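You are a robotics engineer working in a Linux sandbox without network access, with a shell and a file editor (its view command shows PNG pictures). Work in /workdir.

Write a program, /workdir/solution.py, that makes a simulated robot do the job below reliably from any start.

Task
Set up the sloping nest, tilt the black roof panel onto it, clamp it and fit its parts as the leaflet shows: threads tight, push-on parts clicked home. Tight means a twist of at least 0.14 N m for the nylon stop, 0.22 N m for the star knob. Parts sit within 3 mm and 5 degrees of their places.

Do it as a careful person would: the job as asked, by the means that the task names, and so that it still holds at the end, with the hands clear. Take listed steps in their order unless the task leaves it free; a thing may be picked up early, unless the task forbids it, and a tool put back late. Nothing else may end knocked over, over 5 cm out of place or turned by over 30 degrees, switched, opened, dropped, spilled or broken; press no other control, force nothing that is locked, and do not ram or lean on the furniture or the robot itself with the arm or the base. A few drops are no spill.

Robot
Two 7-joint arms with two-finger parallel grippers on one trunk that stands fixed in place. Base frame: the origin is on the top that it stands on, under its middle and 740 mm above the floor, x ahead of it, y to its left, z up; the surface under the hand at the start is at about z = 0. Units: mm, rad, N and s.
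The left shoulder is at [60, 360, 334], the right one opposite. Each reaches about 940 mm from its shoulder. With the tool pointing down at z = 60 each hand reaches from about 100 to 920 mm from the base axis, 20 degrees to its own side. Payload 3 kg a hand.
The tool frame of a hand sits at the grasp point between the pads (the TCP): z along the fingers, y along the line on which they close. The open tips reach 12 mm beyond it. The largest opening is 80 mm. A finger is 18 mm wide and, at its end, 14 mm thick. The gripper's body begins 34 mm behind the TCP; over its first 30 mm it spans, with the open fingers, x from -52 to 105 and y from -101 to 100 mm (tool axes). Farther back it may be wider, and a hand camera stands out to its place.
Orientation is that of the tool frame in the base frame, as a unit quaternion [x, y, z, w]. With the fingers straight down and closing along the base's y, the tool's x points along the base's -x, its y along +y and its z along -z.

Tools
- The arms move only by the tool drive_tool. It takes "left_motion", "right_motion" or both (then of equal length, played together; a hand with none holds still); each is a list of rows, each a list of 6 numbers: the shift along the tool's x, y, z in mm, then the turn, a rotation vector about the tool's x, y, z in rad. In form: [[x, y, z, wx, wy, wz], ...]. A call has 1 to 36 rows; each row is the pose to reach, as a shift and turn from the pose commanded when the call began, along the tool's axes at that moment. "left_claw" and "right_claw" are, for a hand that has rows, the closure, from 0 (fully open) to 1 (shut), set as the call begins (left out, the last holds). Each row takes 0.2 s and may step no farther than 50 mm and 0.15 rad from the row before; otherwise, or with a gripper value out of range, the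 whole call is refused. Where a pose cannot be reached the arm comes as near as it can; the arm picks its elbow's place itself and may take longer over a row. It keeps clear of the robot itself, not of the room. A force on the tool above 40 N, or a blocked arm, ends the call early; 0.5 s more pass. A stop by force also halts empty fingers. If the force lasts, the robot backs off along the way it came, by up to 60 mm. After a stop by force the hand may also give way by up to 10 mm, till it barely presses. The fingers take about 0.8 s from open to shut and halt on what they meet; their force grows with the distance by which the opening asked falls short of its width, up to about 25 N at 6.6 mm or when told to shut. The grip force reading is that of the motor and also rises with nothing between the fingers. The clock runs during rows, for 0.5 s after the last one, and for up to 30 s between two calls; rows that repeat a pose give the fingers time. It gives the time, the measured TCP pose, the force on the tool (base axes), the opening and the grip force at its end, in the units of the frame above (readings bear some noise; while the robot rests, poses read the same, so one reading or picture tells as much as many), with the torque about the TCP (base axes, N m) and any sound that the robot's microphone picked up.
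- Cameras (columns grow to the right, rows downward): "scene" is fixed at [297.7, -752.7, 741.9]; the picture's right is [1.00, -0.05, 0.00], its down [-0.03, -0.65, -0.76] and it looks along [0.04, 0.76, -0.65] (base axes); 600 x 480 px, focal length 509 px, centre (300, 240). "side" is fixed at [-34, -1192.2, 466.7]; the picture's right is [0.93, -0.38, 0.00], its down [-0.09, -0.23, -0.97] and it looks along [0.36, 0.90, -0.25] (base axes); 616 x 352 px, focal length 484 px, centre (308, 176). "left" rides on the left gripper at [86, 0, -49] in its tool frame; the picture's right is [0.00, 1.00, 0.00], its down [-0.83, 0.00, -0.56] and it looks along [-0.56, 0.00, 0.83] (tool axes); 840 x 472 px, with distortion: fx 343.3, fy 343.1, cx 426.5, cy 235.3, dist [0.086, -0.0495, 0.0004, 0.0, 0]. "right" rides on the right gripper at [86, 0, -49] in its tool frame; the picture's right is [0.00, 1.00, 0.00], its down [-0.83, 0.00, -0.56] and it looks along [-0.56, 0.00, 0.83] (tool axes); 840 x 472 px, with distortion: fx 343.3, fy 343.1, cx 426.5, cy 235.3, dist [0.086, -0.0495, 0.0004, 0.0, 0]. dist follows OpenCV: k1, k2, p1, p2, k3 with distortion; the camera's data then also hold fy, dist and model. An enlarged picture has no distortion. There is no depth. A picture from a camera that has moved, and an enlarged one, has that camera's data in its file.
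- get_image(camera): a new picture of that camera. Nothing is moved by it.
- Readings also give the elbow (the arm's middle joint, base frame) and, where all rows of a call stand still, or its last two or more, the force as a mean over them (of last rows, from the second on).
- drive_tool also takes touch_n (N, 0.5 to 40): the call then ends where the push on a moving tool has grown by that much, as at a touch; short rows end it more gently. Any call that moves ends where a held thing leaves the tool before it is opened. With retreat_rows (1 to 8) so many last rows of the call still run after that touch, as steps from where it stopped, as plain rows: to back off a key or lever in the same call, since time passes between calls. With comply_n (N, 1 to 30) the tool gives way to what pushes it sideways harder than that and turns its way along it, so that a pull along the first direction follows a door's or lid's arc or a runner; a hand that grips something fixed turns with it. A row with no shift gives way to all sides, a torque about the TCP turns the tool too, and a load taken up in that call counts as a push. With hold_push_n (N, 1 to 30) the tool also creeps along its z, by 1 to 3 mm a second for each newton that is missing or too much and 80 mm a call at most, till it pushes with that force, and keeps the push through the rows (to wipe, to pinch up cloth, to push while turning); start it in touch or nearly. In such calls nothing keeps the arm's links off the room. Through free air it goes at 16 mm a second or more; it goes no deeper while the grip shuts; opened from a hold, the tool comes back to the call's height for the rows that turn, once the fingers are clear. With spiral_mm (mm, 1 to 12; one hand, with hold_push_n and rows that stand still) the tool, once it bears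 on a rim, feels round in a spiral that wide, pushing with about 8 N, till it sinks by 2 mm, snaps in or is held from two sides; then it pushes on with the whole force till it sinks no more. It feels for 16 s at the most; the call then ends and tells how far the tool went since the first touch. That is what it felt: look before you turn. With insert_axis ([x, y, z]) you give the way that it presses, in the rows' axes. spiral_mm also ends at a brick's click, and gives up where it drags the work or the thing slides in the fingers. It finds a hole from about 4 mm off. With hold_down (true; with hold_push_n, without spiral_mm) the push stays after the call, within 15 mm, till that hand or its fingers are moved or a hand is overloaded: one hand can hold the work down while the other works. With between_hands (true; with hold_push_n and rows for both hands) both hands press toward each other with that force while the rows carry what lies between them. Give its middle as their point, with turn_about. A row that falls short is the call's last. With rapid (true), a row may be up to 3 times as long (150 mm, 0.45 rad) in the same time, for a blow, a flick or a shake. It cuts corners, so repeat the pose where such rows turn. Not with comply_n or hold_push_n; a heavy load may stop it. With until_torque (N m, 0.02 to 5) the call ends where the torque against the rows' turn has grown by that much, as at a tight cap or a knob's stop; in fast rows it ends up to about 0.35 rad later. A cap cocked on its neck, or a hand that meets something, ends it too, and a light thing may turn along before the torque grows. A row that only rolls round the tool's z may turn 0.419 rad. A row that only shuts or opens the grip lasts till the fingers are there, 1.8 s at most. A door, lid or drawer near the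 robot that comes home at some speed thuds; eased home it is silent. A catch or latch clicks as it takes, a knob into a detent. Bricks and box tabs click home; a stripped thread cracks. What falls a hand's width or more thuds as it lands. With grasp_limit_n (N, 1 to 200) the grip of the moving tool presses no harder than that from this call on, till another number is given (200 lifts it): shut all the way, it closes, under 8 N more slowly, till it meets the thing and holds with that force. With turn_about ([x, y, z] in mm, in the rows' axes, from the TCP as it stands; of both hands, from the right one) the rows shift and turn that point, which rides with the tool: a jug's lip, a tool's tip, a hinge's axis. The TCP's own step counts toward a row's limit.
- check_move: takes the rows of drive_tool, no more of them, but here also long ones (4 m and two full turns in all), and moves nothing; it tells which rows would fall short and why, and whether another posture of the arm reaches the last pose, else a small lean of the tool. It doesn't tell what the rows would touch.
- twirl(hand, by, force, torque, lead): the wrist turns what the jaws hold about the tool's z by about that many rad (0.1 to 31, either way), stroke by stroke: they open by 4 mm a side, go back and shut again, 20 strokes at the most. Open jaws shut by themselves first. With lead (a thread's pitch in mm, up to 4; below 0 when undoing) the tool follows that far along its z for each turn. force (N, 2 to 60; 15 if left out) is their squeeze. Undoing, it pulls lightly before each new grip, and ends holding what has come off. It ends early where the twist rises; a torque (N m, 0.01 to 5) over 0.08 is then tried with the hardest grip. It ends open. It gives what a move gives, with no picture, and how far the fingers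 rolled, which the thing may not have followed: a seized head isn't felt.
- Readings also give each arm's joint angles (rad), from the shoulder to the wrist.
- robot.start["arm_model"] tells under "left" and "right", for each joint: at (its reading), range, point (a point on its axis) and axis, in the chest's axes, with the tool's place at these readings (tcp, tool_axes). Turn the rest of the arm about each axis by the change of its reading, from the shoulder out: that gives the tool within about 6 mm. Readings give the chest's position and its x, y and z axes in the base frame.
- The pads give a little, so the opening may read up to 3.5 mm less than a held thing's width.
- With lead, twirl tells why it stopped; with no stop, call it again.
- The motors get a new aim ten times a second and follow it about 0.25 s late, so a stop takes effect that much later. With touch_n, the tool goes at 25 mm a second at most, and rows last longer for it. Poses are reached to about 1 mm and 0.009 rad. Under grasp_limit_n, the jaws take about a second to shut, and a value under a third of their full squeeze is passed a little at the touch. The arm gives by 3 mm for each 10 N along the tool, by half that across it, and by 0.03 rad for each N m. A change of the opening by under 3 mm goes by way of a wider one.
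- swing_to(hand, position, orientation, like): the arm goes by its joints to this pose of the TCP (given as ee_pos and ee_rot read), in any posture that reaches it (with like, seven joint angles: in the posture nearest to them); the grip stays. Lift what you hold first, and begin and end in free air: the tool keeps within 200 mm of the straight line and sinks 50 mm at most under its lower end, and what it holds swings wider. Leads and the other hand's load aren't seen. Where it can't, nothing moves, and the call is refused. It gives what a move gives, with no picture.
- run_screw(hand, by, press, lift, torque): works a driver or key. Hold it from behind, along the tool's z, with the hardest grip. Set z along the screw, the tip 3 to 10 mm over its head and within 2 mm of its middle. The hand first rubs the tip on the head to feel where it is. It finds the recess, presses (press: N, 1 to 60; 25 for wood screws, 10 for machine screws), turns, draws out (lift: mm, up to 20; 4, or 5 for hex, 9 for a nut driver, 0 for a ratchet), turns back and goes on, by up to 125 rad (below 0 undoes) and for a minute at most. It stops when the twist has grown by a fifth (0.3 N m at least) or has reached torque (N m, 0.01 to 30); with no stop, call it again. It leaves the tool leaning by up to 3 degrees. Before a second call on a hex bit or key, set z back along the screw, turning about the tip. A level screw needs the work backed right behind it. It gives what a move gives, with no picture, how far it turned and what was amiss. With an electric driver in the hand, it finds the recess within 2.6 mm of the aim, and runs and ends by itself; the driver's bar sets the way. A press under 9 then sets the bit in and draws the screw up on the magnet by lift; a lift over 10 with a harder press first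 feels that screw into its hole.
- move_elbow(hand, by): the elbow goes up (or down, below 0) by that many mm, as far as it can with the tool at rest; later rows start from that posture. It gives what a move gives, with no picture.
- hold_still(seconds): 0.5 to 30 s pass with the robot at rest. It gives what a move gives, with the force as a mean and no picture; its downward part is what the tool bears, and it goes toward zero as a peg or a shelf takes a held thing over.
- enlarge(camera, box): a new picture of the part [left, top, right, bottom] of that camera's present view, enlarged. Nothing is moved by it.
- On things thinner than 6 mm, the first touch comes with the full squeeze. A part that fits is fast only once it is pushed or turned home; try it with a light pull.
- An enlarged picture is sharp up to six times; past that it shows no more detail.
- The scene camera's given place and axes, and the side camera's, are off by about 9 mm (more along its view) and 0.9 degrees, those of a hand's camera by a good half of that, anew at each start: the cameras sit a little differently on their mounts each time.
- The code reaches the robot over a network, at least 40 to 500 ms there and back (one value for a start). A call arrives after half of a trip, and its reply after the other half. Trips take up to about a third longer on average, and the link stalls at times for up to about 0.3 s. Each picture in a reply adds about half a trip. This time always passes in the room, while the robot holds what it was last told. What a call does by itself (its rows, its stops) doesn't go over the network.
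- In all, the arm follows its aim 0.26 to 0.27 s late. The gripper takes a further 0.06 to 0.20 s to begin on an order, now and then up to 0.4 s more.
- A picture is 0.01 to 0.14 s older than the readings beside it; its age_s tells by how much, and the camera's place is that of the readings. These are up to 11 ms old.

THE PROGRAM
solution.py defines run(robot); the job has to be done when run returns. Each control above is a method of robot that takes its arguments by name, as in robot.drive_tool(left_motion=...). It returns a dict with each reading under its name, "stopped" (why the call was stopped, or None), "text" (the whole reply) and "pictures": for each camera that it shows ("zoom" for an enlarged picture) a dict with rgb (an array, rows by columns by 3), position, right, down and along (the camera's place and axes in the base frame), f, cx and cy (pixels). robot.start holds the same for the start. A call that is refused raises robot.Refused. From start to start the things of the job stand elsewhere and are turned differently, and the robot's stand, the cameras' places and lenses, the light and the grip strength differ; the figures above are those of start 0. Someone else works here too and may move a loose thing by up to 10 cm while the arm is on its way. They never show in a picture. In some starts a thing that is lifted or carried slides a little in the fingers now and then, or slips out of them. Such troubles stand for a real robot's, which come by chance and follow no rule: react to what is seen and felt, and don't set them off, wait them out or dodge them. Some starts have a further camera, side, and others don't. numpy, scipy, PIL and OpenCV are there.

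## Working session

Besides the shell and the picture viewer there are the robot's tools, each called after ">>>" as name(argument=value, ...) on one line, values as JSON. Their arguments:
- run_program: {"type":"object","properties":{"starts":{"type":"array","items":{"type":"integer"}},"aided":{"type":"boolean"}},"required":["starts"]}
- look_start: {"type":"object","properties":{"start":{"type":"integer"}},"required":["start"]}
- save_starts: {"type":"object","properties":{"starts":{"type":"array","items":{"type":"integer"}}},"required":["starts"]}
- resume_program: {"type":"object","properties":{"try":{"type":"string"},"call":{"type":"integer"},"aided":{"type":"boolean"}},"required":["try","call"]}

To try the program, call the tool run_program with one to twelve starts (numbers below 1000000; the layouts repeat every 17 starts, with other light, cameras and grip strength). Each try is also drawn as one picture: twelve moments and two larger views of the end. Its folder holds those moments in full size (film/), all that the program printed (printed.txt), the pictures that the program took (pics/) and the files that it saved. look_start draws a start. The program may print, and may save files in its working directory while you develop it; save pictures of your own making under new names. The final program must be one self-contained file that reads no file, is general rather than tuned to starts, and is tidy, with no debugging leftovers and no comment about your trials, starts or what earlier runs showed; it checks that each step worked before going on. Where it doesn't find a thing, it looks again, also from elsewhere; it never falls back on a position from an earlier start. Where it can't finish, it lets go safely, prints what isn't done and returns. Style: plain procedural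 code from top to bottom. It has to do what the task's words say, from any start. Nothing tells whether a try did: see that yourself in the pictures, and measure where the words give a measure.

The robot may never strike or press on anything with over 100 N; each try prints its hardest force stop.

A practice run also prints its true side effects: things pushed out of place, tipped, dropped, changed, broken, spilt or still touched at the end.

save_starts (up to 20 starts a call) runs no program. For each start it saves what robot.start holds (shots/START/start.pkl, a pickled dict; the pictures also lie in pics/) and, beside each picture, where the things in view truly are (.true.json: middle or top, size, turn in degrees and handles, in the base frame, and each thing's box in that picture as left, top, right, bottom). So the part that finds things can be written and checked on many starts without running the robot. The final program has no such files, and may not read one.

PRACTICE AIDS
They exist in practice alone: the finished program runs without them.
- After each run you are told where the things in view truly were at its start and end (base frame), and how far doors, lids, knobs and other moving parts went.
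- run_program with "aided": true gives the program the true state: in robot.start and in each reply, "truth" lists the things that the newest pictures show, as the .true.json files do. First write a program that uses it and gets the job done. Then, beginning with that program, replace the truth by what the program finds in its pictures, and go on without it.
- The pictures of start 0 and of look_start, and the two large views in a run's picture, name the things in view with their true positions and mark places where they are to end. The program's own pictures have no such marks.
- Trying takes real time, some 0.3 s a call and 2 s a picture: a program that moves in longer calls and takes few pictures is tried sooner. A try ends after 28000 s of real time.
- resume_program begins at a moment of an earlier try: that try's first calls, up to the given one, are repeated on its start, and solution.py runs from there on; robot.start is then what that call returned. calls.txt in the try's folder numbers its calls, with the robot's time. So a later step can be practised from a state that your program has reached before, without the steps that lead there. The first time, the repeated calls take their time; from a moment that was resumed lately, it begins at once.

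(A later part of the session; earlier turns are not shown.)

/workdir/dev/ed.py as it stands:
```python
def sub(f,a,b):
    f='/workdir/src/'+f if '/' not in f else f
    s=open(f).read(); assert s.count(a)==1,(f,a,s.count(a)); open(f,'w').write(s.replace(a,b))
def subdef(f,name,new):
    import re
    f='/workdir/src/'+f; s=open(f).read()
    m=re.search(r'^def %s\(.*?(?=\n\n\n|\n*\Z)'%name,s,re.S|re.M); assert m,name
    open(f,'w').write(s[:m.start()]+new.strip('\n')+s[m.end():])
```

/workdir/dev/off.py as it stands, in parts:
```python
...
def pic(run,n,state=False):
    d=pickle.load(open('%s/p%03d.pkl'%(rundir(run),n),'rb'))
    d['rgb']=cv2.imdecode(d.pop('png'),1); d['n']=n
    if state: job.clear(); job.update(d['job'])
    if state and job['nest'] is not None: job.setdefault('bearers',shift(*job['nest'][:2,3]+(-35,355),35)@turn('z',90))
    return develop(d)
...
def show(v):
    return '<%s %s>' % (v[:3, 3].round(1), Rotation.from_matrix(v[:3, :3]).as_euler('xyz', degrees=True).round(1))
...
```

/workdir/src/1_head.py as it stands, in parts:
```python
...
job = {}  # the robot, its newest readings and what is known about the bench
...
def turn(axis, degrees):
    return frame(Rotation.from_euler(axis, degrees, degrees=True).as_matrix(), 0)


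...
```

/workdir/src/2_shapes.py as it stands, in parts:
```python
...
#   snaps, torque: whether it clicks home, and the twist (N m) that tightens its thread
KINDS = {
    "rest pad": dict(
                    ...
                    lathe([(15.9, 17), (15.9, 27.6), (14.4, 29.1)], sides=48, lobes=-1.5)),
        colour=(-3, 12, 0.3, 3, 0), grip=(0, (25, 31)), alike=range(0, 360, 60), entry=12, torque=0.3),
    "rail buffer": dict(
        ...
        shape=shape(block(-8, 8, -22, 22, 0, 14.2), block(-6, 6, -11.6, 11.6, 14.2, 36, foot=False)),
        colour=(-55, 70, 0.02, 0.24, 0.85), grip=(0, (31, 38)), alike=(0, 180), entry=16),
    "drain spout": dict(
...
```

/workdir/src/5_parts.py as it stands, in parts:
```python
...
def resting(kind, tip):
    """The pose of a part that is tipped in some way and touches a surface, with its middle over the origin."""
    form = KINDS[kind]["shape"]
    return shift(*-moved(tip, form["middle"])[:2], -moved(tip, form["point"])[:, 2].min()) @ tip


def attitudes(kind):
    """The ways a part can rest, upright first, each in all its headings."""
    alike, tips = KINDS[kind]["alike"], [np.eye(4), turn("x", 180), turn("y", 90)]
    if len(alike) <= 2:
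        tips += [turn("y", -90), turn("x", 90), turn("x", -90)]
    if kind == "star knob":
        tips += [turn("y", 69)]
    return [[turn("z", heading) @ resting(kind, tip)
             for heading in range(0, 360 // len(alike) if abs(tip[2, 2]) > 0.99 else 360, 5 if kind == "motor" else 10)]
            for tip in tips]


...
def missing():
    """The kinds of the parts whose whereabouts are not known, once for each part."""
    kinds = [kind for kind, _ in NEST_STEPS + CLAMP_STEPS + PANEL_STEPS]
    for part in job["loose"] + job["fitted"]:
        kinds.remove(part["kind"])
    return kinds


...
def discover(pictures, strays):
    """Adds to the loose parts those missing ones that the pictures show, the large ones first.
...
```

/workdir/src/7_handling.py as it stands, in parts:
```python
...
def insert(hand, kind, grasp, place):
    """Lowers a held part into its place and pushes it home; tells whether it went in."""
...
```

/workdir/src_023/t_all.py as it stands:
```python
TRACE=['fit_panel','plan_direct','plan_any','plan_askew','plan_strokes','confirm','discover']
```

```bash
cd /workdir && cat src/6_grasps.py
```

```text
# ---------------------------------------------------------------- planning a grasp

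SPARE = 10  # how much wider than a part the fingers open
SPARE_CRAMPED = 6
ON_END = turn("x", -90)  # a motor on its side is too long to span, so it is stood on its end first
BARRED = 1000  # the least cost of a way that is not open
# Twists of the upper arm and the forearm: relaxed, with the elbow swung aside, and with the wrist flipped over.
RELAXED = [(0, 0)]
SWUNG = RELAXED + [(0.7, 0), (1.3, 0), (-0.7, 0)]
CONTORTED = SWUNG + [(0, 2.6), (0.5, 2.6), (-0.5, -2.6)]


def hover(pose):
    """Where the tool waits and looks before it goes down to a pose."""
    return shift(*40 * ground(pose[:3, 3])[:3, 2]) @ pose @ shift(0, 0, -30)


def hover_over(kind, place):
    """Where a held part waits before it goes into its place."""
    return shift(0, 0, 25) @ place @ shift(0, 0, KINDS[kind]["entry"] + 10)


def grasp_on(kind, yaw=0, tilt=0, height=0):
    """The tool's pose in the frame of a part that it holds."""
    y, heights = KINDS[kind]["grip"]
    return shift(0, y, max(height, heights[0] + min(abs(tilt) / 7, 3))) @ turn("z", 90 + yaw) @ turn("y", 180 + tilt)


def yaw_of(grasp):
    return np.degrees(np.arctan2(-grasp[1, 1], -grasp[0, 1]))


def askew(grasp):
    """Whether the fingers hold a part otherwise than by its sides."""
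    return abs(grasp[2, 1]) > 0.15


def load_box(kind, grasp):
    """The x, y and z ranges that a held part takes up in the tool's frame."""
    points = moved(inv(grasp), KINDS[kind]["shape"]["point"])
    return np.c_[points.min(0), points.max(0)].ravel()


def load_of(kind, grasp):
    """A close box round a held part, and its pose in the tool's frame."""
    axes = turn("z", yaw_of(grasp))
    return load_box(kind, axes), inv(grasp) @ axes


def width_of(kind, grasp):
    return np.ptp(load_box(kind, grasp)[2:4])


def suits_hand(kind, grasp):
    """Whether a part in a grasp lies well between the pads, and clear of the gripper's body and its camera."""
    form = KINDS[kind]["shape"]
    return (min(outside(body, moved(grasp, [(0, 0, 6)]))[0] for body in form["solids"]) < 1
            and box_gaps(HAND_BODY, moved(inv(grasp), form["cloud"])).min() > 3)


def finger_gap(part, goal, width):
    """How near the open fingers come to a part on their way in to a goal."""
    cloud, way_in = moved(part["pose"], KINDS[part["kind"]]["shape"]["cloud"]), (hover(goal) - goal)[:3, 3]
    passed = np.concatenate([cloud - share * way_in for share in (0, 0.12, 0.25, 0.4)])
    return box_gaps(finger_boxes(width)[:2], moved(inv(goal), passed)).min()


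def off_ground(pose):
    """A tool pose lifted as far as the fingertips need to clear the surface under them."""
    surface = ground(pose[:3, 3])
    lowest = moved(inv(surface) @ pose, [(-9, 0, 12), (9, 0, 12)])[:, 2].min()
    return shift(*surface[:3, 2] * max(0, 2.5 - lowest)) @ pose


def way_gap(goal, start, width, around):
    """The least gap that a hand leaves on its way in to a goal, up to 20 mm."""
    gap = 20
    for share in (0, 0.3, 0.6, 1, 0.15, 0.45, 0.8):
        if gap > 1.5:
            gap = min(gap, hand_gap(goal + share * (start - goal), width, around, tips=2.5))
    return gap


def approaches(hand, goals, hovers, width, ignored=None, manners=SWUNG):
    """For ways in from hovering poses to goals: the posture to hover in, and the way's cost."""
    goals, hovers, around = np.array(goals), np.array(hovers), surroundings(ignored)
    gaps = np.array([way_gap(*way, around) for way in zip(goals, hovers, np.broadcast_to(width, len(goals)))])
    best, costs = np.zeros((len(goals), 7)), 2.0 * BARRED - gaps
    for manner in manners:
        i = np.flatnonzero((gaps > 1.5) & (costs > 1.5))
        if len(i):
            postures, slack = postures_for(hand, hovers[i], manner)
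            finals, final_slack = solve(hand, goals[i], postures)
            others = parked(other(hand), wrist_of(goals[i]))
            room = np.minimum(arm_gaps(hand, postures, others, around), arm_gaps(hand, finals, others, around))
            slack = np.where(np.abs(finals - postures).max(1) < 0.8, np.minimum(slack, final_slack), -1)
            cost = (12 / np.clip(room, 1, 40) + 0.15 / np.clip(slack, 0.01, 0.5) + 0.8 * norm(manner)
                    + 0.05 * np.abs(postures - joints(hand)).max(1))
            lack = np.maximum(1.5 - room, 0) + 200 * np.maximum(0.04 - slack, 0)
            cost = np.where(lack > 0, BARRED + lack, cost)
            better = cost < costs[i]
            best[i[better]], costs[i[better]] = postures[better], cost[better]
    return best, costs + 10 / np.maximum(gaps, 1)


def taking(hand, part, goals, width, manners=SWUNG):
    """The approaches to tool poses on the bench; those like one that has failed cost more."""
    postures, costs = approaches(hand, goals, [hover(goal) for goal in goals], width, part, manners)
    return postures, costs + [repeats(hand, goal) for goal in goals]


def placing(hand, kind, places, grasps):
    """The approaches to places with a part in some grasps; for a thread, a straight or cramped wrist costs more."""
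    goals = [place @ grasp for place, grasp in zip(places, grasps)]
    hovers = [hover_over(kind, place) @ grasp for place, grasp in zip(places, grasps)]
    postures, costs = approaches(hand, goals, hovers, width_of(kind, grasps[0]) + SPARE)
    if "torque" in KINDS[kind]:
        squared = [place @ grasp_on(kind, yaw_of(grasp)) for place, grasp in zip(places, grasps)]
        screwing, slack = solve(hand, squared, postures)
        costs += 3 * (np.abs(screwing[:, 5]) < 0.3) + 4 * (slack < 0.15)
    return postures, costs + [repeats(hand, goal) for goal in goals]


def repeats(hand, goal):
    return sum(3 for by, pose in job["failed"] if by == hand and np.less(apart(goal, pose), (25, 22)).all())


def plan_direct(parts, place, most=10):
    """The best way, if any costs less than most, to take one of some parts straight to a place."""
    kind, best = parts[0]["kind"], None
    alike, heights = KINDS[kind]["alike"], KINDS[kind]["grip"][1]
    yaws = sorted({(yaw + flip) % 360 for yaw in alike for flip in (0, 180)})
    for tilt, height, hand in product((0, -15, 15, -30, 30), heights, HANDS):
        extra = abs(tilt) / 30 + 0.4 * heights.index(height) + effort(hand, place[:3, 3]) / 1000
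        if most < extra + 3:
            continue
        grasps = [grasp_on(kind, yaw, tilt, height) for yaw in yaws]
        width = width_of(kind, grasps[0]) + SPARE
        ends = placing(hand, kind, [place] * len(yaws), grasps)[1]
        ends = extra + np.array([min(ends[yaws.index((yaw + step) % 360)] for step in alike) for yaw in yaws])
        for part in parts:
            if part["pose"][2, 2] > 0.7 and ends.min() + 1.1 < most:
                postures, costs = taking(hand, part, [part["pose"] @ grasp for grasp in grasps], width)
                i = np.argmin(costs + ends)
                if costs[i] + ends[i] < most:
                    most = costs[i] + ends[i]
                    best = dict(part=part, hand=hand, grasp=grasps[i], skew=np.eye(4), width=width, posture=postures[i],
                                direct=True, cost=most)
    return best


def level_in(part):
    """The axes of the surface under a part, at the part's middle and in its frame."""
    return inv(part["pose"]) @ frame(ground(middle_of(part))[:3, :3], middle_of(part))


def holds(part, by_sides):
    """Frames in a part along whose y the fingers can close as it lies: across its sides, or its ends and corners."""
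    kind, level = part["kind"], level_in(part)
    yaws = sorted({(yaw + quarter) % 360 for yaw in KINDS[kind]["alike"] for quarter in (0, 90, 180, 270)})
    frames = ([grasp_on(kind, yaw) @ DOWN for yaw in yaws] if by_sides
              else [level @ turn("z", heading) for heading in range(0, 360, 10)])
    return [hold for hold in frames if abs(hold[:3, 1] @ level[:3, 2]) < 0.14 and width_of(kind, hold) < 80 - SPARE_CRAMPED]


def drawn_grasp(part, frames, draw):
    """The grasp for some drawn numbers, and its skew: how far out of square the fingers are until they shut."""
    hold, (tilt, higher, along, roll, twist) = frames[int(draw[0])], draw[1:]
    along *= np.abs(load_box(part["kind"], hold)[:2]).min()
    grasp = hold @ shift(along, 0, higher + min(abs(tilt) / 7, 3)) @ turn("y", 180 + tilt)
    return inv(part["pose"]) @ off_ground(part["pose"] @ grasp), turn("xz", (roll, twist))


def plan_any(part, by_sides, rounds):
    """The best way, if any, to take a part at all; it draws grasps at random, then again round the best ones."""
    kind, frames, best, least = part["kind"], holds(part, by_sides), None, BARRED
    top = np.eye(4) if by_sides else level_in(part) if holds(part, True) else inv(ON_END)  # what is to be up next
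    heights, least_tilt = KINDS[kind]["grip"][1], max(0, lean(top, level_in(part)) - 50)
    tipped, lowest, tilt_cost = (180, -heights[0] - 7, 0.15) if least_tilt else (53, 0, 0.05)
    highest, aside = (heights[-1] + 2 - heights[0], 0.35) if by_sides else (8, 1.3)
    low, high = np.array([(-tipped, tipped), (lowest, highest), (-aside, aside), (-12, 12), (-10, 10)]).T
    for hand in sorted(HANDS, key=lambda hand: effort(hand, middle_of(part))):
        if not frames or least < 5:
            break
        draws = np.c_[job["dice"].integers(len(frames), size=900), job["dice"].uniform(low, high, (900, 5))]
        for _ in range(rounds):
            grasps, skews = np.array([drawn_grasp(part, frames, draw) for draw in draws]).swapaxes(0, 1)
            usable = [lean(part["pose"] @ grasp, DOWN) < 55 and suits_hand(kind, grasp) for grasp in grasps]
            if not any(usable):
                break
            draws, grasps, skews = draws[usable], grasps[usable], skews[usable]
            goals, widths = part["pose"] @ grasps @ skews, [width_of(kind, grasp) + SPARE_CRAMPED for grasp in grasps]
            postures, costs = taking(hand, part, goals, widths, CONTORTED)
            costs += np.abs(draws[:, 2:]) @ (0.12, 1.5, 0.06, 0.04) - 0.07 * draws[:, 2]
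            costs += [tilt_cost * (lean(grasp, top @ DOWN) - least_tilt) + (width - 30) / (40 if by_sides else 5)
                      + 2 * max(0, 1.5 - finger_gap(part, goal, width)) for grasp, goal, width in zip(grasps, goals, widths)]
            i = np.argmin(costs)
            if costs[i] < least:
                least = costs[i]
                best = dict(part=part, hand=hand, grasp=grasps[i], skew=skews[i], width=widths[i], posture=postures[i],
                            direct=False, cost=least)
            if costs[i] < 6:
                break
            draws = draws[np.argsort(costs)]
            best_of_each_hold = np.sort(np.unique(draws[:, 0], return_index=True)[1])
            draws = np.repeat(np.r_[draws[:8], draws[best_of_each_hold[:14]]], 8, 0)
            scatter = np.outer(np.arange(len(draws)) % 8 / 5, (5, 1.5, 0.14, 3, 5))
            draws[:, 1:] = np.clip(job["dice"].normal(draws[:, 1:], scatter), low, high)
    return best


def plan_pick(parts, place):
    """How to take one of some parts straight to its place, or else to set it down first, or a part that hems it in."""
    def distance(known):
        return min(norm(middle_of(known) - middle_of(part)) for part in parts)

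    neighbours = sorted((known for known in job["loose"] if 0 < distance(known) < 110), key=distance)
    plans = (plan_any(part, by_sides, rounds) for some, rounds in ((parts, 6), (parts, 30), (neighbours, 6), (parts, 40))
             for by_sides in (True, False) for part in some)
    return plan_direct(parts, place) or next(filter(None, plans), None)


def open_spots():
    """Some places on the bench, far apart, that have room around them and that both hands reach well."""
    spots, taken = grid((1, 0, 0), 240, (0, 1, 0), 420, 20) + (400, -120, 0), surroundings()[0] * (1, 1, 0)
    room = np.array([norm(taken - spot, axis=1).min() for spot in spots])
    x, y, _ = moved(NEST_RISE @ inv(job["nest"]), spots).T
    merit = np.where((room < 45) | ((x > -140) & (y > -240)), -np.inf, np.minimum(room, 120))
    for hand in HANDS:
        distance = norm(spots[:, :2] - job["arm"][hand]["point"][0, :2], axis=1)
        merit -= 0.7 * np.abs(distance - np.clip(distance, 340, 720))
    chosen = []
    while len(chosen) < 5 and merit.max() > -np.inf:
        chosen.append(spots[merit.argmax()])
        merit[norm(spots - chosen[-1], axis=1) < 70] = -np.inf
    return chosen


def releases(kind, grasp):
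    """Ways to let a held part go, upright first: its pose then, perhaps leaning a little, and the one it drops into."""
    if askew(grasp):
        poses = [resting(kind, turn("y", 180 + tilt) @ inv(grasp)) for tilt in (0, -15, 15, -30, 30, -45, 45)]
        poses.sort(key=lambda pose: round(moved(pose, KINDS[kind]["shape"]["middle"])[2]))
        return [(pose, pose) for pose in [resting(kind, ON_END)] * (kind == "motor") + poses]
    tilt, ways = lean(grasp, DOWN), []
    axis = np.copysign(1, grasp[2, 0]) * grasp[:3, 1]  # tipping the part about it brings the hand upright
    for quarter, share in product((0, 90, 180), (0, 0.3, 0.6)):
        rest = resting(kind, from_row(np.r_[0, 0, 0, -np.radians(quarter) * axis]))
        points = moved(rest, KINDS[kind]["shape"]["point"])
        footing = np.ptp(points[points[:, 2] < 1] @ np.cross(axis, (0, 0, 1)))
        safe = share * min(50, np.degrees(np.arctan(footing / points[:, 2].max())))
        if safe <= abs(tilt - quarter) < safe + 70:
            angle = quarter + np.sign(tilt - quarter) * safe
            ways.append((resting(kind, from_row(np.r_[0, 0, 0, -np.radians(angle) * axis])), rest))
    return ways


def can_right(part, grasp):
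    """Whether a hand could take a part that is laid down from a grasp by its sides and near its top, to turn it up."""
    tilt, (up_x, up_y) = lean(part["pose"], np.eye(4)) - 48, part["pose"][2, :2]
    yaw = np.degrees(np.arctan2(up_x, -up_y)) if askew(grasp) else yaw_of(grasp)
    grasps = [grasp_on(part["kind"], yaw + flip, side * tilt) for flip, side in product((0, 180), (-1, 1))]
    goals, width = [off_ground(part["pose"] @ grasp) for grasp in grasps], width_of(part["kind"], grasps[0]) + SPARE
    return any(taking(hand, None, goals, width)[1].min() < 6 for hand in HANDS)


def plan_rest(hand, kind, grasp, place):
    """How to set a held part down for a better grasp: the part as it will lie, the tool's pose and a posture; or None."""
    fallback, spots, cloud = None, open_spots(), surroundings()[0]
    for release, rest in releases(kind, grasp):
        for spot in spots:
            seats = [shift(*spot) @ turn("z", heading) for heading in range(0, 360, 30)]
            goals = [off_ground(seat @ release @ grasp) for seat in seats]
            postures, costs = taking(hand, None, goals, width_of(kind, grasp) + SPARE)
            usable = [i for i in np.argsort(costs) if costs[i] < 8
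                      and box_gaps([load_box(kind, np.eye(4))], moved(inv(seats[i] @ rest), cloud)).min() > 15]
            for i in usable[:1 if len(KINDS[kind]["alike"]) > 2 else None]:
                part = dict(kind=kind, pose=seats[i] @ rest)
                fallback = fallback or (part, goals[i], postures[i])
                if place is None or (plan_direct([part], place, 8) if rest[2, 2] > 0.7 else can_right(part, grasp)):
                    return part, goals[i], postures[i]
        if fallback:
            break
    return fallback


def plan_strokes(hand, kind, place):
    """The turns about a stud, from as its part is held, between which the hand has room; None if it has all round."""
    arm, around, rolls = job["arm"][hand], surroundings(), np.arange(-180, 181, 15)
    goals = np.array([place @ turn("z", -roll) @ grasp_on(kind) for roll in rolls])
    seeds = joints(hand) + np.outer(np.radians(rolls), np.eye(7)[6]) * (arm["axis"][6] @ arm["tool"][:3, 2])
    postures, slack = solve(hand, goals, seeds)
    room = np.minimum(arm_gaps(hand, postures, joints(other(hand)), around),
                      [hand_gap(goal, width_of(kind, grasp_on(kind)) + SPARE, around, tips=2.5) for goal in goals])
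    if room[slack > 0].min(initial=99) > 6 and (slack > 0.1).mean() > 0.75:
        return None
    room = np.where(np.abs(postures - seeds)[:, 6] < 2, np.minimum(room, 60 * slack), -99)
    for least, steps in ((6, 8), (6, 4), (2, 4), (-np.inf, 2)):
        spans = [room[i:i + steps + 1].min() for i in range(len(rolls) - steps)]
        first = np.argmax(np.minimum(spans, 20) - np.abs(rolls[:-steps]) / 100)
        if spans[first] > least:
            break
    return rolls[first], rolls[first + steps]
```

```bash
cd /workdir && cat src/7_handling.py src/8_panel.py src/9_run.py
```

```text
# ---------------------------------------------------------------- taking and carrying a part

def forget(part):
    job["loose"] = [known for known in job["loose"] if known is not part]


def bore_seen(pose, picture):
    """Whether a picture shows a dark bore in a part's underside: 1 or -1, and 0 if that side faces away."""
    if unit(moved(inv(pose), picture["eye"][:3, 3]))[2] > -0.3:
        return 0
    middle, rim = (np.median(sample(picture, picture["tone"], moved(pose, circle(r, 0)["corners"]))) for r in (2, 5.6))
    return 1 if rim - middle > 15 else -1


def confirm(part, picture):
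    """A loose part's pose as a near picture shows it, perhaps end for end; None if it is no longer there."""
    kind, screens = part["kind"], screens_at(middle_of(part), part)
    form = KINDS[kind]["shape"]
    if in_sight(picture, moved(part["pose"], form["cloud"]), screens).mean() < 0.3:
        return part["pose"]
    pivot = part["pose"] @ level_in(part)
    spin = 0 if KINDS[kind]["alike"] is ROUND and abs(lean(part["pose"], pivot) - 90) > 80 else 15
    freedom = (3, 3, 0.02, 0.02, 0.02, spin / 2 + 0.01)
    poses = [pivot @ turn("z", angle) @ inv(pivot) @ part["pose"] for angle in range(-spin, spin + 1, 3)]
    guesses = likely_poses(form, poses, grid(pivot[:3, 0], 8, pivot[:3, 1], 8, 0.8), picture, 0.8, 2, screens)
    pose, match = fit_part(kind, guesses + [part["pose"]], [picture], freedom, pivot, screens)
    reverse, reverse_match = fit_part(kind, [pose @ shift(0, 0, 2 * form["middle"][2]) @ DOWN], [picture], freedom,
                                      pivot, screens)
    log('   confirm', kind, round(match, 2), round(reverse_match, 2))
    if max(match, reverse_match) < 0.45:
        return None
    if kind in ("rest pad", "nylon stop", "rail buffer"):  # their ends differ by little but the bore
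        match += 0.4 * (bore_seen(pose, picture) - bore_seen(reverse, picture))
    return reverse if reverse_match > match + 0.08 else pose


def pick(plan):
    """Takes a loose part as planned and lifts it; tells whether it is in the hand."""
    part, hand, aim = plan["part"], plan["hand"], plan["grasp"] @ plan["skew"]
    planned = part["pose"]
    make_room(hand, planned @ aim)
    set_fingers(hand, plan["width"])
    if not travel(hand, plan["posture"]) or not can_reach(hand, planned @ aim):
        job["failed"].append((hand, planned @ aim))
        return False
    pose = confirm(part, photograph(hand))
    if pose is not None:
        part["pose"], goal = pose, pose @ aim
        if lean(planned, pose) > 90:
            return False
        reach(hand, hover(goal), 2)
        if (drive(hand, goal + 0.45 * (hover(goal) - goal), 5, touch_n=6) and drive(hand, goal, 5, touch_n=6)
                and reach(hand, goal, touch_n=6)):
            set_fingers(hand, 0)
        drive(hand, hover(goal), 10)
    forget(part)
    if not holding(hand):
        job["failed"].append((hand, planned @ aim))
        job["lost_at"] = middle_of(part)
    return holding(hand)


def in_hand(hand, kind, grasp):
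    """The grasp on a held part, corrected by what the hand's camera shows."""
    form, now = KINDS[kind]["shape"], tool(hand)
    expected = now @ inv(grasp)
    picture = photograph(hand, np.concatenate([moved(expected, form["cloud"]) + slid * now[:3, 2] for slid in (0, 25)]))
    poses = [now @ turn("y", tilt) @ inv(grasp) for tilt in range(-48, 49, 4)]
    guesses = likely_poses(form, poses, grid(now[:3, 0], 24, now[:3, 2], 24, 1) + 14 * now[:3, 2], picture, 0.7, 4)
    pose, match = fit_part(kind, guesses + [expected], [picture], (2, 0.5, 2, 0.5, 4, 0.5), now, [])
    if match < 0.45:
        return grasp
    square = shift(*moved(pose - expected, form["middle"])) @ expected
    square, square_match = fit_part(kind, [square, expected], [picture], (2, 0.5, 2, 0.05, 0.05, 0.05), now, [])
    if match - square_match < 0.35 - apart(pose, expected)[1] / 80:  # a slight tilt hardly shows from this side
        pose = square
    sight = unit(moved(pose, form["middle"]) - picture["eye"][:3, 3])  # a small shift along it is mostly error
    return inv(shift(*-0.7 * sight * np.clip(moved(pose - expected, form["middle"]) @ sight, -2.5, 2.5)) @ pose) @ now


def carry(hand, kind, grasp, place):
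    """Brings a held part over its place; gives the place turned as the part will go in, or None."""
    places = [place @ turn("z", step) for step in KINDS[kind]["alike"]]
    for _ in range(3):
        postures, costs = placing(hand, kind, places, [grasp] * len(places))
        i = np.argmin(costs)
        if costs[i] >= BARRED:
            break
        make_room(hand, places[i] @ grasp)
        if travel(hand, postures[i], load_of(kind, grasp)) and can_reach(hand, places[i] @ grasp):
            return places[i]
        if not holding(hand):
            break
        job["failed"].append((hand, places[i] @ grasp))
    return None


def set_down(hand, kind, grasp, place):
    """Stands a held part on a free spot of the bench, from where it can be taken better; tells whether it did."""
    for _ in range(4):
        grasp = in_hand(hand, kind, grasp)
        plan = plan_rest(hand, kind, grasp, place)
        if plan is None:
            break
        part, goal, posture = plan
        make_room(hand, goal)
        arrived = travel(hand, posture, load_of(kind, grasp))
        if arrived and drive(hand, shift(0, 0, 25) @ goal, 5, touch_n=4):
            drive(hand, shift(0, 0, -6) @ goal, 2.5, touch_n=3)
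        if not holding(hand):
            return False
        if arrived:
            set_fingers(hand, opening(hand) + 2 * SPARE)
            drive(hand, hover(tool(hand)), 12)
            job["loose"].append(part)
            return True
        job["failed"].append((hand, goal))
    raise RuntimeError(f"no spot was found to set the {kind} down")


# ---------------------------------------------------------------- fitting a part

def height_over(place, pose):
    return (inv(place) @ pose)[2, 3]


def insert(hand, kind, grasp, place):
    """Lowers a held part into its place and pushes it home; tells whether it went in."""
    spec, held = KINDS[kind], inv(grasp)
    axis, deep = (-held[:3, 2]).tolist(), spec["entry"] - 3.5 if "torque" in spec else 2.5
    snaps = job["heard"]["snap"]
    if not reach(hand, place @ shift(0, 0, spec["entry"] + 4) @ grasp, 0.8, 5, touch_n=6):
        return False
    drive(hand, place @ shift(0, 0, -2) @ grasp, 2, touch_n=4)
    log('   h touch', _show(inv(place) @ tool(hand) @ held))
    for push in (dict(hold_push_n=10), dict(hold_push_n=12), dict(hold_push_n=18, spiral_mm=4), dict(hold_push_n=24)):
        if not holding(hand) or height_over(place, tool(hand) @ held) < -8:
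            break
        if "spiral_mm" not in push or height_over(place, tool(hand) @ held) > deep:
            if "held from two sides" in stay(hand, 10, insert_axis=axis, **push)["text"]:
                deep += 3
            log('   h push', _show(inv(place) @ tool(hand) @ held))
        if job["heard"]["snap"] > snaps if "snaps" in spec else height_over(place, tool(hand) @ held) < deep:
            return norm((inv(place) @ tool(hand) @ held)[:2, 3]) < 6
    return False


def as_held(hand, place):
    """A round part's place, turned so that the fingers close along its x."""
    return place @ turn("z", yaw_of(inv(place) @ tool(hand)))


def tighten(hand, kind, place):
    """Screws down the part under the open fingers until it twice withstands its torque; tells whether it did."""
    spec, place, roll, turns, jolts, withstood = KINDS[kind], as_held(hand, place), 0, 0, 0, 0
    stroke = plan_strokes(hand, kind, place @ shift(0, 0, 3))
    first, last = stroke or (0, 720)
    while withstood < 2 and turns < 12 and jolts < 12:
        height = max(1, spec["entry"] - 4 - PITCH * turns) + 2 * (jolts % 3)
        *passed, goal = [place @ shift(0, 0, height) @ turn("z", -angle) @ grasp_on(kind)
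                         for angle in np.linspace(roll, first, abs(roll - first) // 90 + 2)[1:]]
        if not (all(drive(hand, pose, 45) for pose in passed) and reach(hand, goal, 1.2, 45)):
            break
        text = command("twirl", hand=hand, by=0.5 if withstood else float(np.radians(last - first)), force=20,
                       torque=spec["torque"], lead=PITCH)["text"]
        log('   h twirl', _show(inv(place) @ tool(hand) @ inv(grasp_on(kind))))
        if "hold nothing" in text:
            break
        if "passed its limit" in text or holding(hand):
            set_fingers(hand, width_of(kind, grasp_on(kind)) + SPARE)
            jolts += 1
        else:
            turns += (last - first) / 360
        place, roll = (place, last) if stroke else (as_held(hand, place), 0)
        withstood = withstood + 1 if "rose to the torque" in text else 0
    return withstood == 2


def retighten(hand, kind, place):
    """Brings an open hand to a threaded part that sits on its stud, and tightens it; tells whether it did."""
    grasp, places = grasp_on(kind), [place @ shift(0, 0, 25) @ turn("z", step) for step in ROUND]
    postures, costs = placing(hand, kind, places, [grasp] * len(places))
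    over = places[np.argmin(costs)] @ shift(0, 0, 25) @ grasp
    make_room(hand, over)
    set_fingers(hand, width_of(kind, grasp) + SPARE)
    if costs.min() >= BARRED or not travel(hand, postures[np.argmin(costs)]):
        return False
    tight = reach(hand, over) and drive(hand, over @ shift(0, 0, 43), 5, touch_n=6) and tighten(hand, kind, place)
    withdraw(hand, kind, place)
    return tight


def withdraw(hand, kind, place):
    """Draws the hand straight back from a place, and then up."""
    start = inv(place) @ tool(hand)
    drive(hand, place @ shift(0, 0, 30) @ start, 5)
    drive(hand, hover_over(kind, place) @ shift(0, 0, 10) @ start, 12)


def height_seen(part, pictures):
    """How far over its place some pictures show a part: 0 if it sits there, None if it is not there at all."""
    kind, place, screens = part["kind"], part["pose"], screens_at(middle_of(part), part)
    matches = {}
    for height in (0, 4, 7, 10, 13):
        guesses = [place @ shift(0, 0, height) @ turn("z", spin)
                   for spin in (range(0, 60, 10) if kind == "star knob" else (0,))]
        match = fit_part(kind, guesses, pictures, (1, 1, 0.05, 0.2, 0.2, 3), place, screens)[1]
        matches[height] = match - 0.15 * (height > 0)
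    height = max(matches, key=matches.get)
    log('   seen', kind, height, '>', round(matches[height], 2), job["heard"])
    return height if matches[height] > 0.38 else None


def fasten(hand, kind, grasp, place):
    """Fastens the part that a hand holds over its place and lets go; tells whether it felt as it should."""
    if kind == "rail slider":  # it goes in clear of the buffer and runs down the rail to it
        place = shift(*6 * job["panel"][:3, 0]) @ place
    for _ in range(3):
        seen = in_hand(hand, kind, grasp)
        log('   in hand', _show(grasp @ inv(seen)))
        if np.greater(apart(seen, grasp), (9, 15)).any():
            break
        if insert(hand, kind, seen, place):
            set_fingers(hand, width_of(kind, grasp) + SPARE)
            fast = "torque" not in KINDS[kind] or tighten(hand, kind, place)
            withdraw(hand, kind, place)
            return fast
        job["failed"].append((hand, place @ grasp))
        withdraw(hand, kind, place)
        if not holding(hand):
            break
    return False


def press(part):
    """Presses on the top of a fitted part with shut fingers."""
    spec = KINDS[part["kind"]]
    top = part["pose"] @ shift(0, spec["grip"][0] / 2, spec["shape"]["point"][:, 2].max())
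    for tilt, hand in product((0, 15, -15), sorted(HANDS, key=lambda hand: effort(hand, top[:3, 3]))):
        goals = [top @ turn("yz", (180 + tilt, yaw)) @ shift(0, 0, -12) for yaw in ROUND]
        postures, costs = taking(hand, part, goals, 0)
        goal, posture = goals[np.argmin(costs)], postures[np.argmin(costs)]
        if costs.min() > 8:
            continue
        make_room(hand, goal)
        set_fingers(hand, 0)
        if travel(hand, posture) and can_reach(hand, goal):
            reach(hand, shift(*8 * top[:3, 2]) @ goal, pace=5, touch_n=6)
            drive(hand, shift(*-4 * top[:3, 2]) @ goal, 2, touch_n=4)
            if unclicked() > 0:
                stay(hand, 8, hold_push_n=14, insert_axis=(-top[:3, 2] @ goal[:3, :3]).tolist())
            drive(hand, hover(goal), 6)
            break


def unclicked():
    """How many of the fitted push-on parts were heard to pop out, and not to snap in again."""
    return sum("snaps" in KINDS[part["kind"]] for part in job["fitted"]) - job["heard"]["snap"] + job["heard"]["pop"]


def press_home(point):
    """While a push-on part is out of its click, presses on those that lie open, the nearest to a point first."""
    covered = job["panel"][2, 3] > 2 * BEARER_HEIGHT
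    parts = [part for part in job["fitted"] if "snaps" in KINDS[part["kind"]] and (part["kind"] != "rest pad") == covered]
    for part in sorted(parts, key=lambda part: norm(middle_of(part) - point)):
        if unclicked() > 0:
            press(part)


def fit(kind, place):
    """Finds a part, brings it to its place, fastens it and sees that it sits there."""
    for _ in range(14):
        if job["lost_at"] is not None or not any(part["kind"] == kind for part in job["loose"]):
            survey()
        parts = [part for part in job["loose"] if part["kind"] == kind]
        plan = parts and plan_pick(parts, place)
        if not plan:
            raise RuntimeError(f"a {kind} " + ("lies where no hand can take it" if parts else "was not found"))
        if not pick(plan):
            print('pick failed', kind)
            continue
        hand, grasp = plan["hand"], plan["grasp"]
        turned = carry(hand, kind, grasp, place) if plan["direct"] else None
        fast = turned is not None and fasten(hand, kind, grasp, turned)
        if plan["direct"] and not fast: print('not fastened', kind, turned is not None, holding(hand))
        if holding(hand):
            if set_down(hand, plan["part"]["kind"], grasp, place if plan["part"]["kind"] == kind else None):
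                continue
        elif turned is not None:
            part = dict(kind=kind, pose=turned)
            height = height_seen(part, [photograph(hand, moved(turned, KINDS[kind]["shape"]["cloud"]))])
            if height != 0:
                print('second look', kind)
                height = height_seen(part, nest_views())
            if height is not None and not fast and "torque" in KINDS[kind]:
                if not (retighten(other(hand), kind, turned) or retighten(hand, kind, turned)):
                    raise RuntimeError(f"a {kind} could not be tightened")
                fast, height = True, height_seen(part, nest_views())
            if fast and height == 0:
                job["fitted"].append(part)
                press_home(middle_of(part))
                return
            if height is not None:
                job["loose"].append(dict(kind=kind, pose=turned @ shift(0, 0, height)))
                continue
        print('lost', kind)
        job["lost_at"] = tool(hand)[:3, 3]
    raise RuntimeError(f"a {kind} could not be fitted")


# ---------------------------------------------------------------- the panel

# One finger on the motor's dowel and one on the high edge: the firm hold that is nearest to the panel's middle.
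PANEL_GRASP = shift(44, 19, 6.3) @ turn("y", 6) @ turn("z", -90) @ DOWN @ shift(0, 30.5, -12)
PANEL_WIDTH = 61


def panel_in_place(pictures):
    """Measures the panel's pose on the nest; tells whether it lies where it should."""
    place = job["nest"] @ PANEL_PLACE
    pose, support = fit_panel([place], pictures, (5, 5, 5, 2, 2, 2))
    log('   panel', _show(inv(place) @ pose), round(support, 2))
    if support < 0.6:
        return False
    job["panel"] = pose
    return np.less(apart(pose, place), (2.5, 1.5)).all()


def lift_panel(hand):
    """Takes hold of the panel and lifts it a little; tells whether it is in the hand."""
    goal = job["panel"] @ PANEL_GRASP
    make_room(hand, job["nest"] @ PANEL_PLACE @ PANEL_GRASP)
    set_fingers(hand, PANEL_WIDTH + SPARE)
    postures, slack = postures_for(hand, [hover(goal)])
    if slack[0] < 0 or not travel(hand, postures[0]):
        raise RuntimeError("the roof panel is out of reach")
    pose, support = fit_panel([job["panel"]], [photograph(hand)], (2, 2, 1, 0.3, 0.3, 1))
    if support < 0.55 or not reach(hand, pose @ PANEL_GRASP @ shift(0, 0, -15), pace=5, touch_n=6):
        return False
    drive(hand, pose @ PANEL_GRASP @ shift(0, 0, 2), 1.5, touch_n=2.5)
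    log('   panel touch', _show(inv(pose @ PANEL_GRASP) @ tool(hand)))
    if apart(tool(hand), pose @ PANEL_GRASP)[0] < 3.5:
        set_fingers(hand, 0)
    if abs(opening(hand) - PANEL_WIDTH) > 3:
        return False
    return drive(hand, pose @ shift(0, 0, 15), 3, PANEL_GRASP) and holding(hand)


def carry_panel(hand):
    """Turns and tilts the held panel beside the nest, then brings it over the pads; tells whether it got there."""
    start, nest = tool(hand) @ inv(PANEL_GRASP), job["nest"]
    aside, (_, left, height) = nest @ shift(60, 430, 80), moved(inv(nest), start[:3, 3])
    if left < 200:
        way = [(shift(*nest[:3, 2] * max(0, 80 - height)) @ start, 5)]
    else:
        way = [(frame(start[:3, :3], (*aside[:2, 3], 100)), 10), (aside, 18), (nest @ shift(60, 0, 80), 14)]
    way.append((nest @ shift(6, 0, 72), 10))
    return all(drive(hand, pose, pace, PANEL_GRASP) and holding(hand) for pose, pace in way)


def lay_panel(hand):
    """Lowers the held panel between the clamp posts onto the pads and against the stops."""
    place, expected = job["nest"] @ PANEL_PLACE, tool(hand) @ inv(PANEL_GRASP)
    pose, support = fit_panel([expected], [photograph(hand, moved(expected, PANEL["cloud"]))], (2, 2, 2, 2, 2, 2))
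    log('   panel in hand', _show(inv(expected) @ pose), support)
    grasp = inv(pose) @ tool(hand) if support > 0.55 else PANEL_GRASP
    reach(hand, place @ shift(3, 0, 36) @ grasp, 0.7, 6)
    drive(hand, place @ shift(2.5, 0, 4), 3, grasp, touch_n=4)
    drive(hand, place @ shift(0.3, 0, 2), 1, grasp, touch_n=4)
    drive(hand, place @ shift(0, 0, -3), 1, grasp, touch_n=6)
    log('   panel down', _show(inv(place) @ tool(hand) @ inv(grasp)))


def place_panel():
    """Tilts the panel onto the nest and sees that it lies against the stops."""
    hand = "left"
    for _ in range(6):
        carried = lift_panel(hand) and carry_panel(hand)
        if carried:
            lay_panel(hand)
        elif holding(hand):
            lower(hand)
        set_fingers(hand, PANEL_WIDTH + SPARE)
        drive(hand, hover(tool(hand)), 12)
        if carried:
            job["panel"] = job["nest"] @ PANEL_PLACE
            if panel_in_place(nest_views()):
                return
        print('panel again', carried)
        find_panel()
    raise RuntimeError("the roof panel could not be laid on the nest")


# ---------------------------------------------------------------- the job

def begin(robot):
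    start = robot.start
    job.clear()
    job.update(robot=robot, readings=start, nest=None, panel=None, loose=[], fitted=[], lost_at=None,
               heard=dict(snap=0, pop=0), grey={}, shut={}, failed=[], dice=np.random.default_rng(0),
               arm={hand: read_arm(start, hand) for hand in HANDS},
               mount_error={hand: np.eye(4) for hand in HANDS})
    job["mount"] = {hand: inv(tool(hand)) @ camera_pose(start["pictures"][hand]) for hand in HANDS}
    job["lens"] = {hand: dict(f=picture["f"], cx=picture["cx"], cy=picture["cy"], size=picture["rgb"].shape[1::-1])
                   for hand, picture in start["pictures"].items()}


def build():
    """Goes through the leaflet's steps, and looks the finished module over."""
    find_nest()
    calibrate()
    find_panel()
    survey()
    for kind, place in NEST_STEPS:
        fit(kind, job["nest"] @ place)
    place_panel()
    for kind, place in CLAMP_STEPS:
        fit(kind, job["nest"] @ place)
    if not panel_in_place(nest_views()):
        raise RuntimeError("the roof panel shifted while it was clamped")
    for kind, place in PANEL_STEPS:
        fit(kind, job["panel"] @ place)
    pictures = nest_views()
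    if not panel_in_place(pictures):
        raise RuntimeError("the roof panel shifted while its parts were fitted")
    if unclicked() > 0:
        raise RuntimeError("a push-on part popped out and did not click home again")
    for part in job["fitted"]:
        if part["kind"] != "rest pad" and height_seen(part, pictures) != 0:
            print(f"Not confirmed at the last look: a {part['kind']}.")


def stand_clear(hand):
    """Puts down whatever a hand still holds, and takes the arm out of the way."""
    if holding(hand):
        lower(hand)
        set_fingers(hand, opening(hand) + 2 * SPARE)
        drive(hand, hover(tool(hand)), 12)
    if job["nest"] is not None:
        travel(hand, parked(hand, job["nest"][:3, 3])[0])


def run(robot):
    begin(robot)
    try:
        build()
        print("The module is built.")
    except (RuntimeError, robot.Refused) as trouble:
        steps = [kind for kind, _ in NEST_STEPS + CLAMP_STEPS + PANEL_STEPS][len(job["fitted"]):]
        print(f"Not finished: {trouble}. Not fitted: {', '.join(steps) or 'nothing'}.")
    for hand in sorted(HANDS, key=holding, reverse=True):
        stand_clear(hand)
```

```bash
cd /workdir && cat dev/t21.py dev/off.py dev/ed.py src/debug.py src/t_all.py; ls runs | tail -20; ls runs/025_start213 | head -20
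```

```text
"""RUN:PIC:kind  plan the recovery of a loose part from a saved state"""
exec(open('/workdir/dev/t6.py').read().split("#MAIN")[0])
for a in sys.argv[1:]:
    run,n,kind=a.split(':'); pic(run,int(n),True)
    job['failed']=[]
    place=[job['nest']@(PANEL_PLACE if (k,p) in [] else np.eye(4))@p for k,p in NEST_STEPS+CLAMP_STEPS if k==kind]
    place=place[-1] if place else [job['nest']@PANEL_PLACE@p for k,p in PANEL_STEPS if k==kind][-1]
    txt=a; t0=time.time()
    for k in range(6):
        parts=[p for p in job['loose'] if p['kind']==kind]
        txt+=show(parts[0]['pose'])
        plan=plan_pick(parts,place)
        if not plan: txt+='NOPICK'; break
        part,hand,grasp,q=(plan[k] for k in ('part','hand','grasp','posture'))
        txt+=go(hand,q,part['pose']@grasp,plan['width']); forget(part)
        txt+=' '+hand[0].upper()+'%.0f'%(lean(grasp,DOWN)*np.sign(grasp[2,0]))+'w%.0f(%.0f)'%(plan['width'],plan['cost'])+'E'*int(askew(grasp))
        if plan['direct']: txt+=' ok'; break
        rest=plan_rest(hand,kind,grasp,place)
        if not rest: txt+='NOREST'; break
        txt+=go(hand,rest[2],rest[1],30,load_of(kind,grasp))
        txt+='>%.0f/%.0f'%(lean(rest[0]['pose'],np.eye(4)),lean(rest[1]@inv(grasp),np.eye(4))); job['loose'].append(rest[0])
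    print(txt,job['nest'][:2,3],'%.0fs'%(time.time()-t0))
"""offline helpers: exec the src files, load saved pictures"""
import glob,pickle,os,sys,re,json
import numpy as np, cv2
np.set_printoptions(precision=2,suppress=True,linewidth=200)
import warnings; warnings.filterwarnings('ignore', message='Gimbal')
for _f in sorted(glob.glob('/workdir/src/[0-9]_*.py')):
    exec(compile(open(_f).read(),_f,'exec'))
def rundir(s):
    return s if os.path.isdir(s) else sorted(glob.glob('/workdir/runs/*'+s))[-1]
def pic(run,n,state=False):
    d=pickle.load(open('%s/p%03d.pkl'%(rundir(run),n),'rb'))
    d['rgb']=cv2.imdecode(d.pop('png'),1); d['n']=n
    if state: job.clear(); job.update(d['job'])
    if state and job['nest'] is not None: job.setdefault('bearers',shift(*job['nest'][:2,3]+(-35,355),35)@turn('z',90))
    return develop(d)
def npics(run): return len(glob.glob(rundir(run)+'/p???.pkl'))
def show(v):
    return '<%s %s>' % (v[:3, 3].round(1), Rotation.from_matrix(v[:3, :3]).as_euler('xyz', degrees=True).round(1))
def draw(p,items=(),text='',up=1):
    im=p['rgb'][:,:,::-1].copy()
    if up!=1: im=cv2.resize(im,None,fx=up,fy=up,interpolation=cv2.INTER_CUBIC)
    for it in items:
        form,pose=it[:2]
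        i,px,_=visible_edges(p,form,pose)
        for u,v in (px+0.5)*up-0.5: im[int(round(v)),int(round(u))]=(255,0,255) if len(it)<4 else it[3]
        if len(it)>2 and len(px): cv2.putText(im,it[2],tuple(int(x*up) for x in px.max(0)),0,0.4,(0,255,255),1)
    cv2.putText(im,str(p.get('n',''))+' '+text,(5,15),0,0.5,(0,255,255),1)
    return im
def montage(ims,cols,scale,out='/workdir/v/a.png'):
    ims=[cv2.resize(im,None,fx=scale,fy=scale,interpolation=cv2.INTER_AREA if scale<1 else cv2.INTER_CUBIC) if scale!=1 else im for im in ims]
    h=max(i.shape[0] for i in ims); w=max(i.shape[1] for i in ims)
    ims=[np.pad(i,((0,h-i.shape[0]),(0,w-i.shape[1]),(0,0))) for i in ims]
    while len(ims)%cols: ims.append(ims[0]*0)
    cv2.imwrite(out,np.vstack([np.hstack(ims[i:i+cols]) for i in range(0,len(ims),cols)]))
def parse(t):
    v=[float(x) for x in re.findall(r'-?\d+\.?\d*',re.search(r'<.*?>',t).group(0))]
    return frame(Rotation.from_euler('xyz',v[3:6],degrees=True).as_matrix(),v[:3])
def truth(start):
    out={}
    for f in glob.glob('/workdir/shots/%d/pics/*.true.json'%(start%17)):
        for t in json.load(open(f))['things']: out[(t['name'],tuple(t['centre']))]=t
    return list(out.values())
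if __name__=='__main__':
    run,cols,scale=sys.argv[1],int(sys.argv[2]),float(sys.argv[3])
    montage([draw(p,text=p['stack'][-50:]) for p in (pic(run,int(n)) for n in sys.argv[4:])],cols,scale)
def sub(f,a,b):
    f='/workdir/src/'+f if '/' not in f else f
    s=open(f).read(); assert s.count(a)==1,(f,a,s.count(a)); open(f,'w').write(s.replace(a,b))
def subdef(f,name,new):
    import re
    f='/workdir/src/'+f; s=open(f).read()
    m=re.search(r'^def %s\(.*?(?=\n\n\n|\n*\Z)'%name,s,re.S|re.M); assert m,name
    open(f,'w').write(s[:m.start()]+new.strip('\n')+s[m.end():])

# ---- development logging
import pickle, sys, time
np.set_printoptions(precision=2, suppress=True, linewidth=200)
_log = open('log.txt', 'w'); _n = [0, 0]
def log(*a): print(*a, file=_log, flush=True)
def _stack():
    f = sys._getframe(2); names = []
    while f and f.f_code.co_name != 'run':
        if not f.f_code.co_name.startswith(('<', '_')): names.append(f.f_code.co_name)
        f = f.f_back
    return '/'.join(names[:4][::-1])
_command, _photograph, _can_reach = command, photograph, can_reach
def can_reach(hand, goal):
    _n[1] += 1; t = ask('check_move', **rows_through(hand, line_to(hand, goal, 15)))['text']
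    if 'fall short' in t: log(_n[1], _stack(), 'CANNOT', [l for l in t.split('\n') if 'short' in l], _show(goal), joints(hand))
    return 'fall short' not in t
def command(name, **a):
    hand = a.get('hand') or ('left' if 'left_motion' in a else 'right')
    _n[1] += 1
    try: r = _command(name, **a)
    except Exception as e:
        log(_n[1], _stack(), name, 'REFUSED', e, np.array(a.get('position', 0)), np.array(a.get('like', 0))); _n[1] -= 1; raise
    ex = [l[:110] for l in r['text'].split('\n') if not l.startswith(('time_s', 'left_', 'right_', 'chest', 'left j', 'right j', 'stops so', 'head pan'))]
    T = tool(hand)
    log(_n[1], r['time_s'], _stack(), hand[0], {k: (round(v, 2) if isinstance(v, float) else v) for k, v in a.items() if not isinstance(v, (list, str))} or '', T[:3, 3], 'F', (T[:3, :3].T @ r[hand + '_contact_force']).round(1), 'M', T[:3, :3].T @ r[hand + '_wrist_torque'], 'w', r[hand + '_width'], r[hand + '_grip_force'], ex or '')
    return r
def photograph(hand, *a):
    p = _photograph(hand, *a); _n[0] += 1; _n[1] += 1
    d = {k: v for k, v in p.items() if k not in ('tone', 'fingers', 'rgb')}
    d['png'] = cv2.imencode('.png', p['rgb'])[1]; d['stack'] = _stack(); d['call'] = _n[1]
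    d['job'] = {k: v for k, v in job.items() if k not in ('robot', 'readings')}
    d['job']['readings'] = {k: v for k, v in job['readings'].items() if k != 'pictures'}
    pickle.dump(d, open('p%03d.pkl' % _n[0], 'wb')); log(_n[1], 'PIC', _n[0], _stack())
    return p
_ask = ask
def ask(name, **a):
    r = _ask(name, **a)
    if name in ('enlarge', 'check_move') and 'heard' in r['text']: log('   HEARD in', name, r['text'][-100:])
    return r
def _show(v):
    if isinstance(v, np.ndarray) and v.shape == (4, 4):
        return '<%s %s>' % (v[:3, 3].round(1), Rotation.from_matrix(v[:3, :3]).as_euler('xyz', degrees=True).round(1))
    if isinstance(v, dict): return '{%s %s}' % (v.get('kind', ''), _show(v['pose'])) if 'pose' in v else '{%s %s cost %.1f grasp %s q%s}' % (_show(v['part']), v['hand'], v['cost'], _show(v['grasp']), v['posture']) if 'part' in v else '{..}'
    if isinstance(v, (list, tuple)): return '(' + ', '.join(_show(x) for x in v[:6]) + ')'
    return str(round(v, 2) if isinstance(v, float) else v)
def _trace(name):
    f = globals()[name]
    def _g(*a, **k):
        t = time.process_time(); r = f(*a, **k); log('  =', name, _show(r), '%.1fs' % (time.process_time() - t)); return r
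    globals()[name] = _g
import warnings; warnings.filterwarnings('ignore', message='Gimbal')
for _name in TRACE: _trace(_name)
TRACE=['fit_panel','plan_direct','plan_any','plan_strokes','confirm','discover']
021_start127
021_start130
021_start132
021_start134
021_start135
022_start132
023_start201
023_start204
023_start205
023_start206
023_start207
023_start208
023_start211
023_start213
023_start216
024_start211
025_start209
025_start212
025_start213
025_start214
calls.txt
film
film.png
log.txt
p001.pkl
p002.pkl
p003.pkl
p004.pkl
p005.pkl
p006.pkl
p007.pkl
p008.pkl
p009.pkl
p010.pkl
p011.pkl
p012.pkl
p013.pkl
p014.pkl
p015.pkl
p016.pkl
```

```bash
cd /workdir && cat > dev/t27.py <<'EOF'
"""RUN first last : run discover on saved survey pictures"""
exec(open('/workdir/dev/off.py').read().split("if __name__")[0])
import time
run,a,b=sys.argv[1],int(sys.argv[2]),int(sys.argv[3])
ps=[pic(run,n) for n in range(a,b+1)]; pic(run,a,True)
print(missing(),[p['stack'].split('/')[-3:] for p in ps[:2]])
n=len(job['loose']); t=time.process_time()
discover(ps,True)
print([(p['kind'],show(p['pose']),round(p['match'],2)) for p in job['loose'][n:]],'%.1fs'%(time.process_time()-t))
EOF
python - <<'EOF'
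import sys; sys.path.insert(0,'/workdir/dev')
from ed import *
subdef('5_parts.py','attitudes','''
def attitudes(kind):
    """The ways a part can rest, upright first, each in all its headings."""
    alike, tips = KINDS[kind]["alike"], [np.eye(4), turn("x", 180), turn("y", 90), *KINDS[kind].get("propped", ())]
    if len(alike) <= 2:
        tips += [turn("y", -90), turn("x", 90), turn("x", -90)]
    return [[turn("z", heading) @ resting(kind, tip)
             for heading in range(0, 360 // len(alike) if abs(tip[2, 2]) > 0.99 else 360, 5 if kind == "motor" else 10)]
            for tip in tips]
''')
sub('2_shapes.py','''alike=range(0, 360, 60), entry=12, torque=0.3),''','''alike=range(0, 360, 60), entry=12, torque=0.3,
        propped=(turn("y", 69), turn("zy", (30, 64)))),''')
sub('2_shapes.py','''grip=(0, (31, 38)), alike=(0, 180), entry=16),''','''grip=(0, (31, 38)), alike=(0, 180), entry=16,
        propped=(turn("x", 114),)),''')
sub('2_shapes.py','''KINDS = {''','''#   propped: how it can come to rest on two edges instead of on a face
KINDS = {''')
EOF
grep -n "PIC" runs/025_start213/log.txt | awk '$3>=124 && $3<=145 || $3>=185 && $3<=196' | cut -c1-100; python dev/t27.py 025_start213 125 126;  python dev/t27.py 025_start213 187 188
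```

```text
1059:842 PIC 124 fit/fit/set_down/in_hand
1078:859 PIC 125 fit/fit/pick/pick
1085:863 PIC 126 survey/survey/look_down/look
1089:867 PIC 127 survey/survey/look_down/look
1092:870 PIC 128 survey/survey/look_down/look
1095:873 PIC 129 survey/survey/look_down/look
1101:879 PIC 130 survey/survey/look_down/look
1104:882 PIC 131 survey/survey/look_down/look
1107:885 PIC 132 survey/survey/look_down/look
1113:891 PIC 133 survey/survey/look_down/look
1116:894 PIC 134 survey/survey/look_down/look
1125:903 PIC 135 survey/survey/look_down/look
1128:906 PIC 136 survey/survey/look_down/look
1131:909 PIC 137 survey/survey/look_down/look
1137:915 PIC 138 survey/survey/look_down/look
1140:918 PIC 139 survey/survey/look_down/look
1143:921 PIC 140 survey/survey/look_down/look
1146:924 PIC 141 survey/survey/look_down/look
1152:930 PIC 142 survey/survey/look_down/look
1155:933 PIC 143 survey/survey/look_down/look
1165:940 PIC 144 build/nest_views/look_down/look
1168:943 PIC 145 build/nest_views/look_down/look
1473:1203 PIC 185 fit/fit/pick/pick
1483:1211 PIC 186 fit/fit/set_down/in_hand
1501:1227 PIC 187 fit/fit/pick/pick
1507:1231 PIC 188 survey/survey/look_down/look
1510:1234 PIC 189 survey/survey/look_down/look
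1516:1240 PIC 190 survey/survey/look_down/look
1519:1243 PIC 191 survey/survey/look_down/look
1525:1249 PIC 192 survey/survey/look_down/look
1528:1252 PIC 193 survey/survey/look_down/look
1531:1255 PIC 194 survey/survey/look_down/look
1545:1262 PIC 195 fit/fit/pick/pick
1553:1268 PIC 196 survey/survey/look_down/look
[] [['fit', 'pick', 'pick'], ['survey', 'look_down', 'look']]
[] 0.0s
[] [['fit', 'pick', 'pick'], ['survey', 'look_down', 'look']]
[] 0.0s
```

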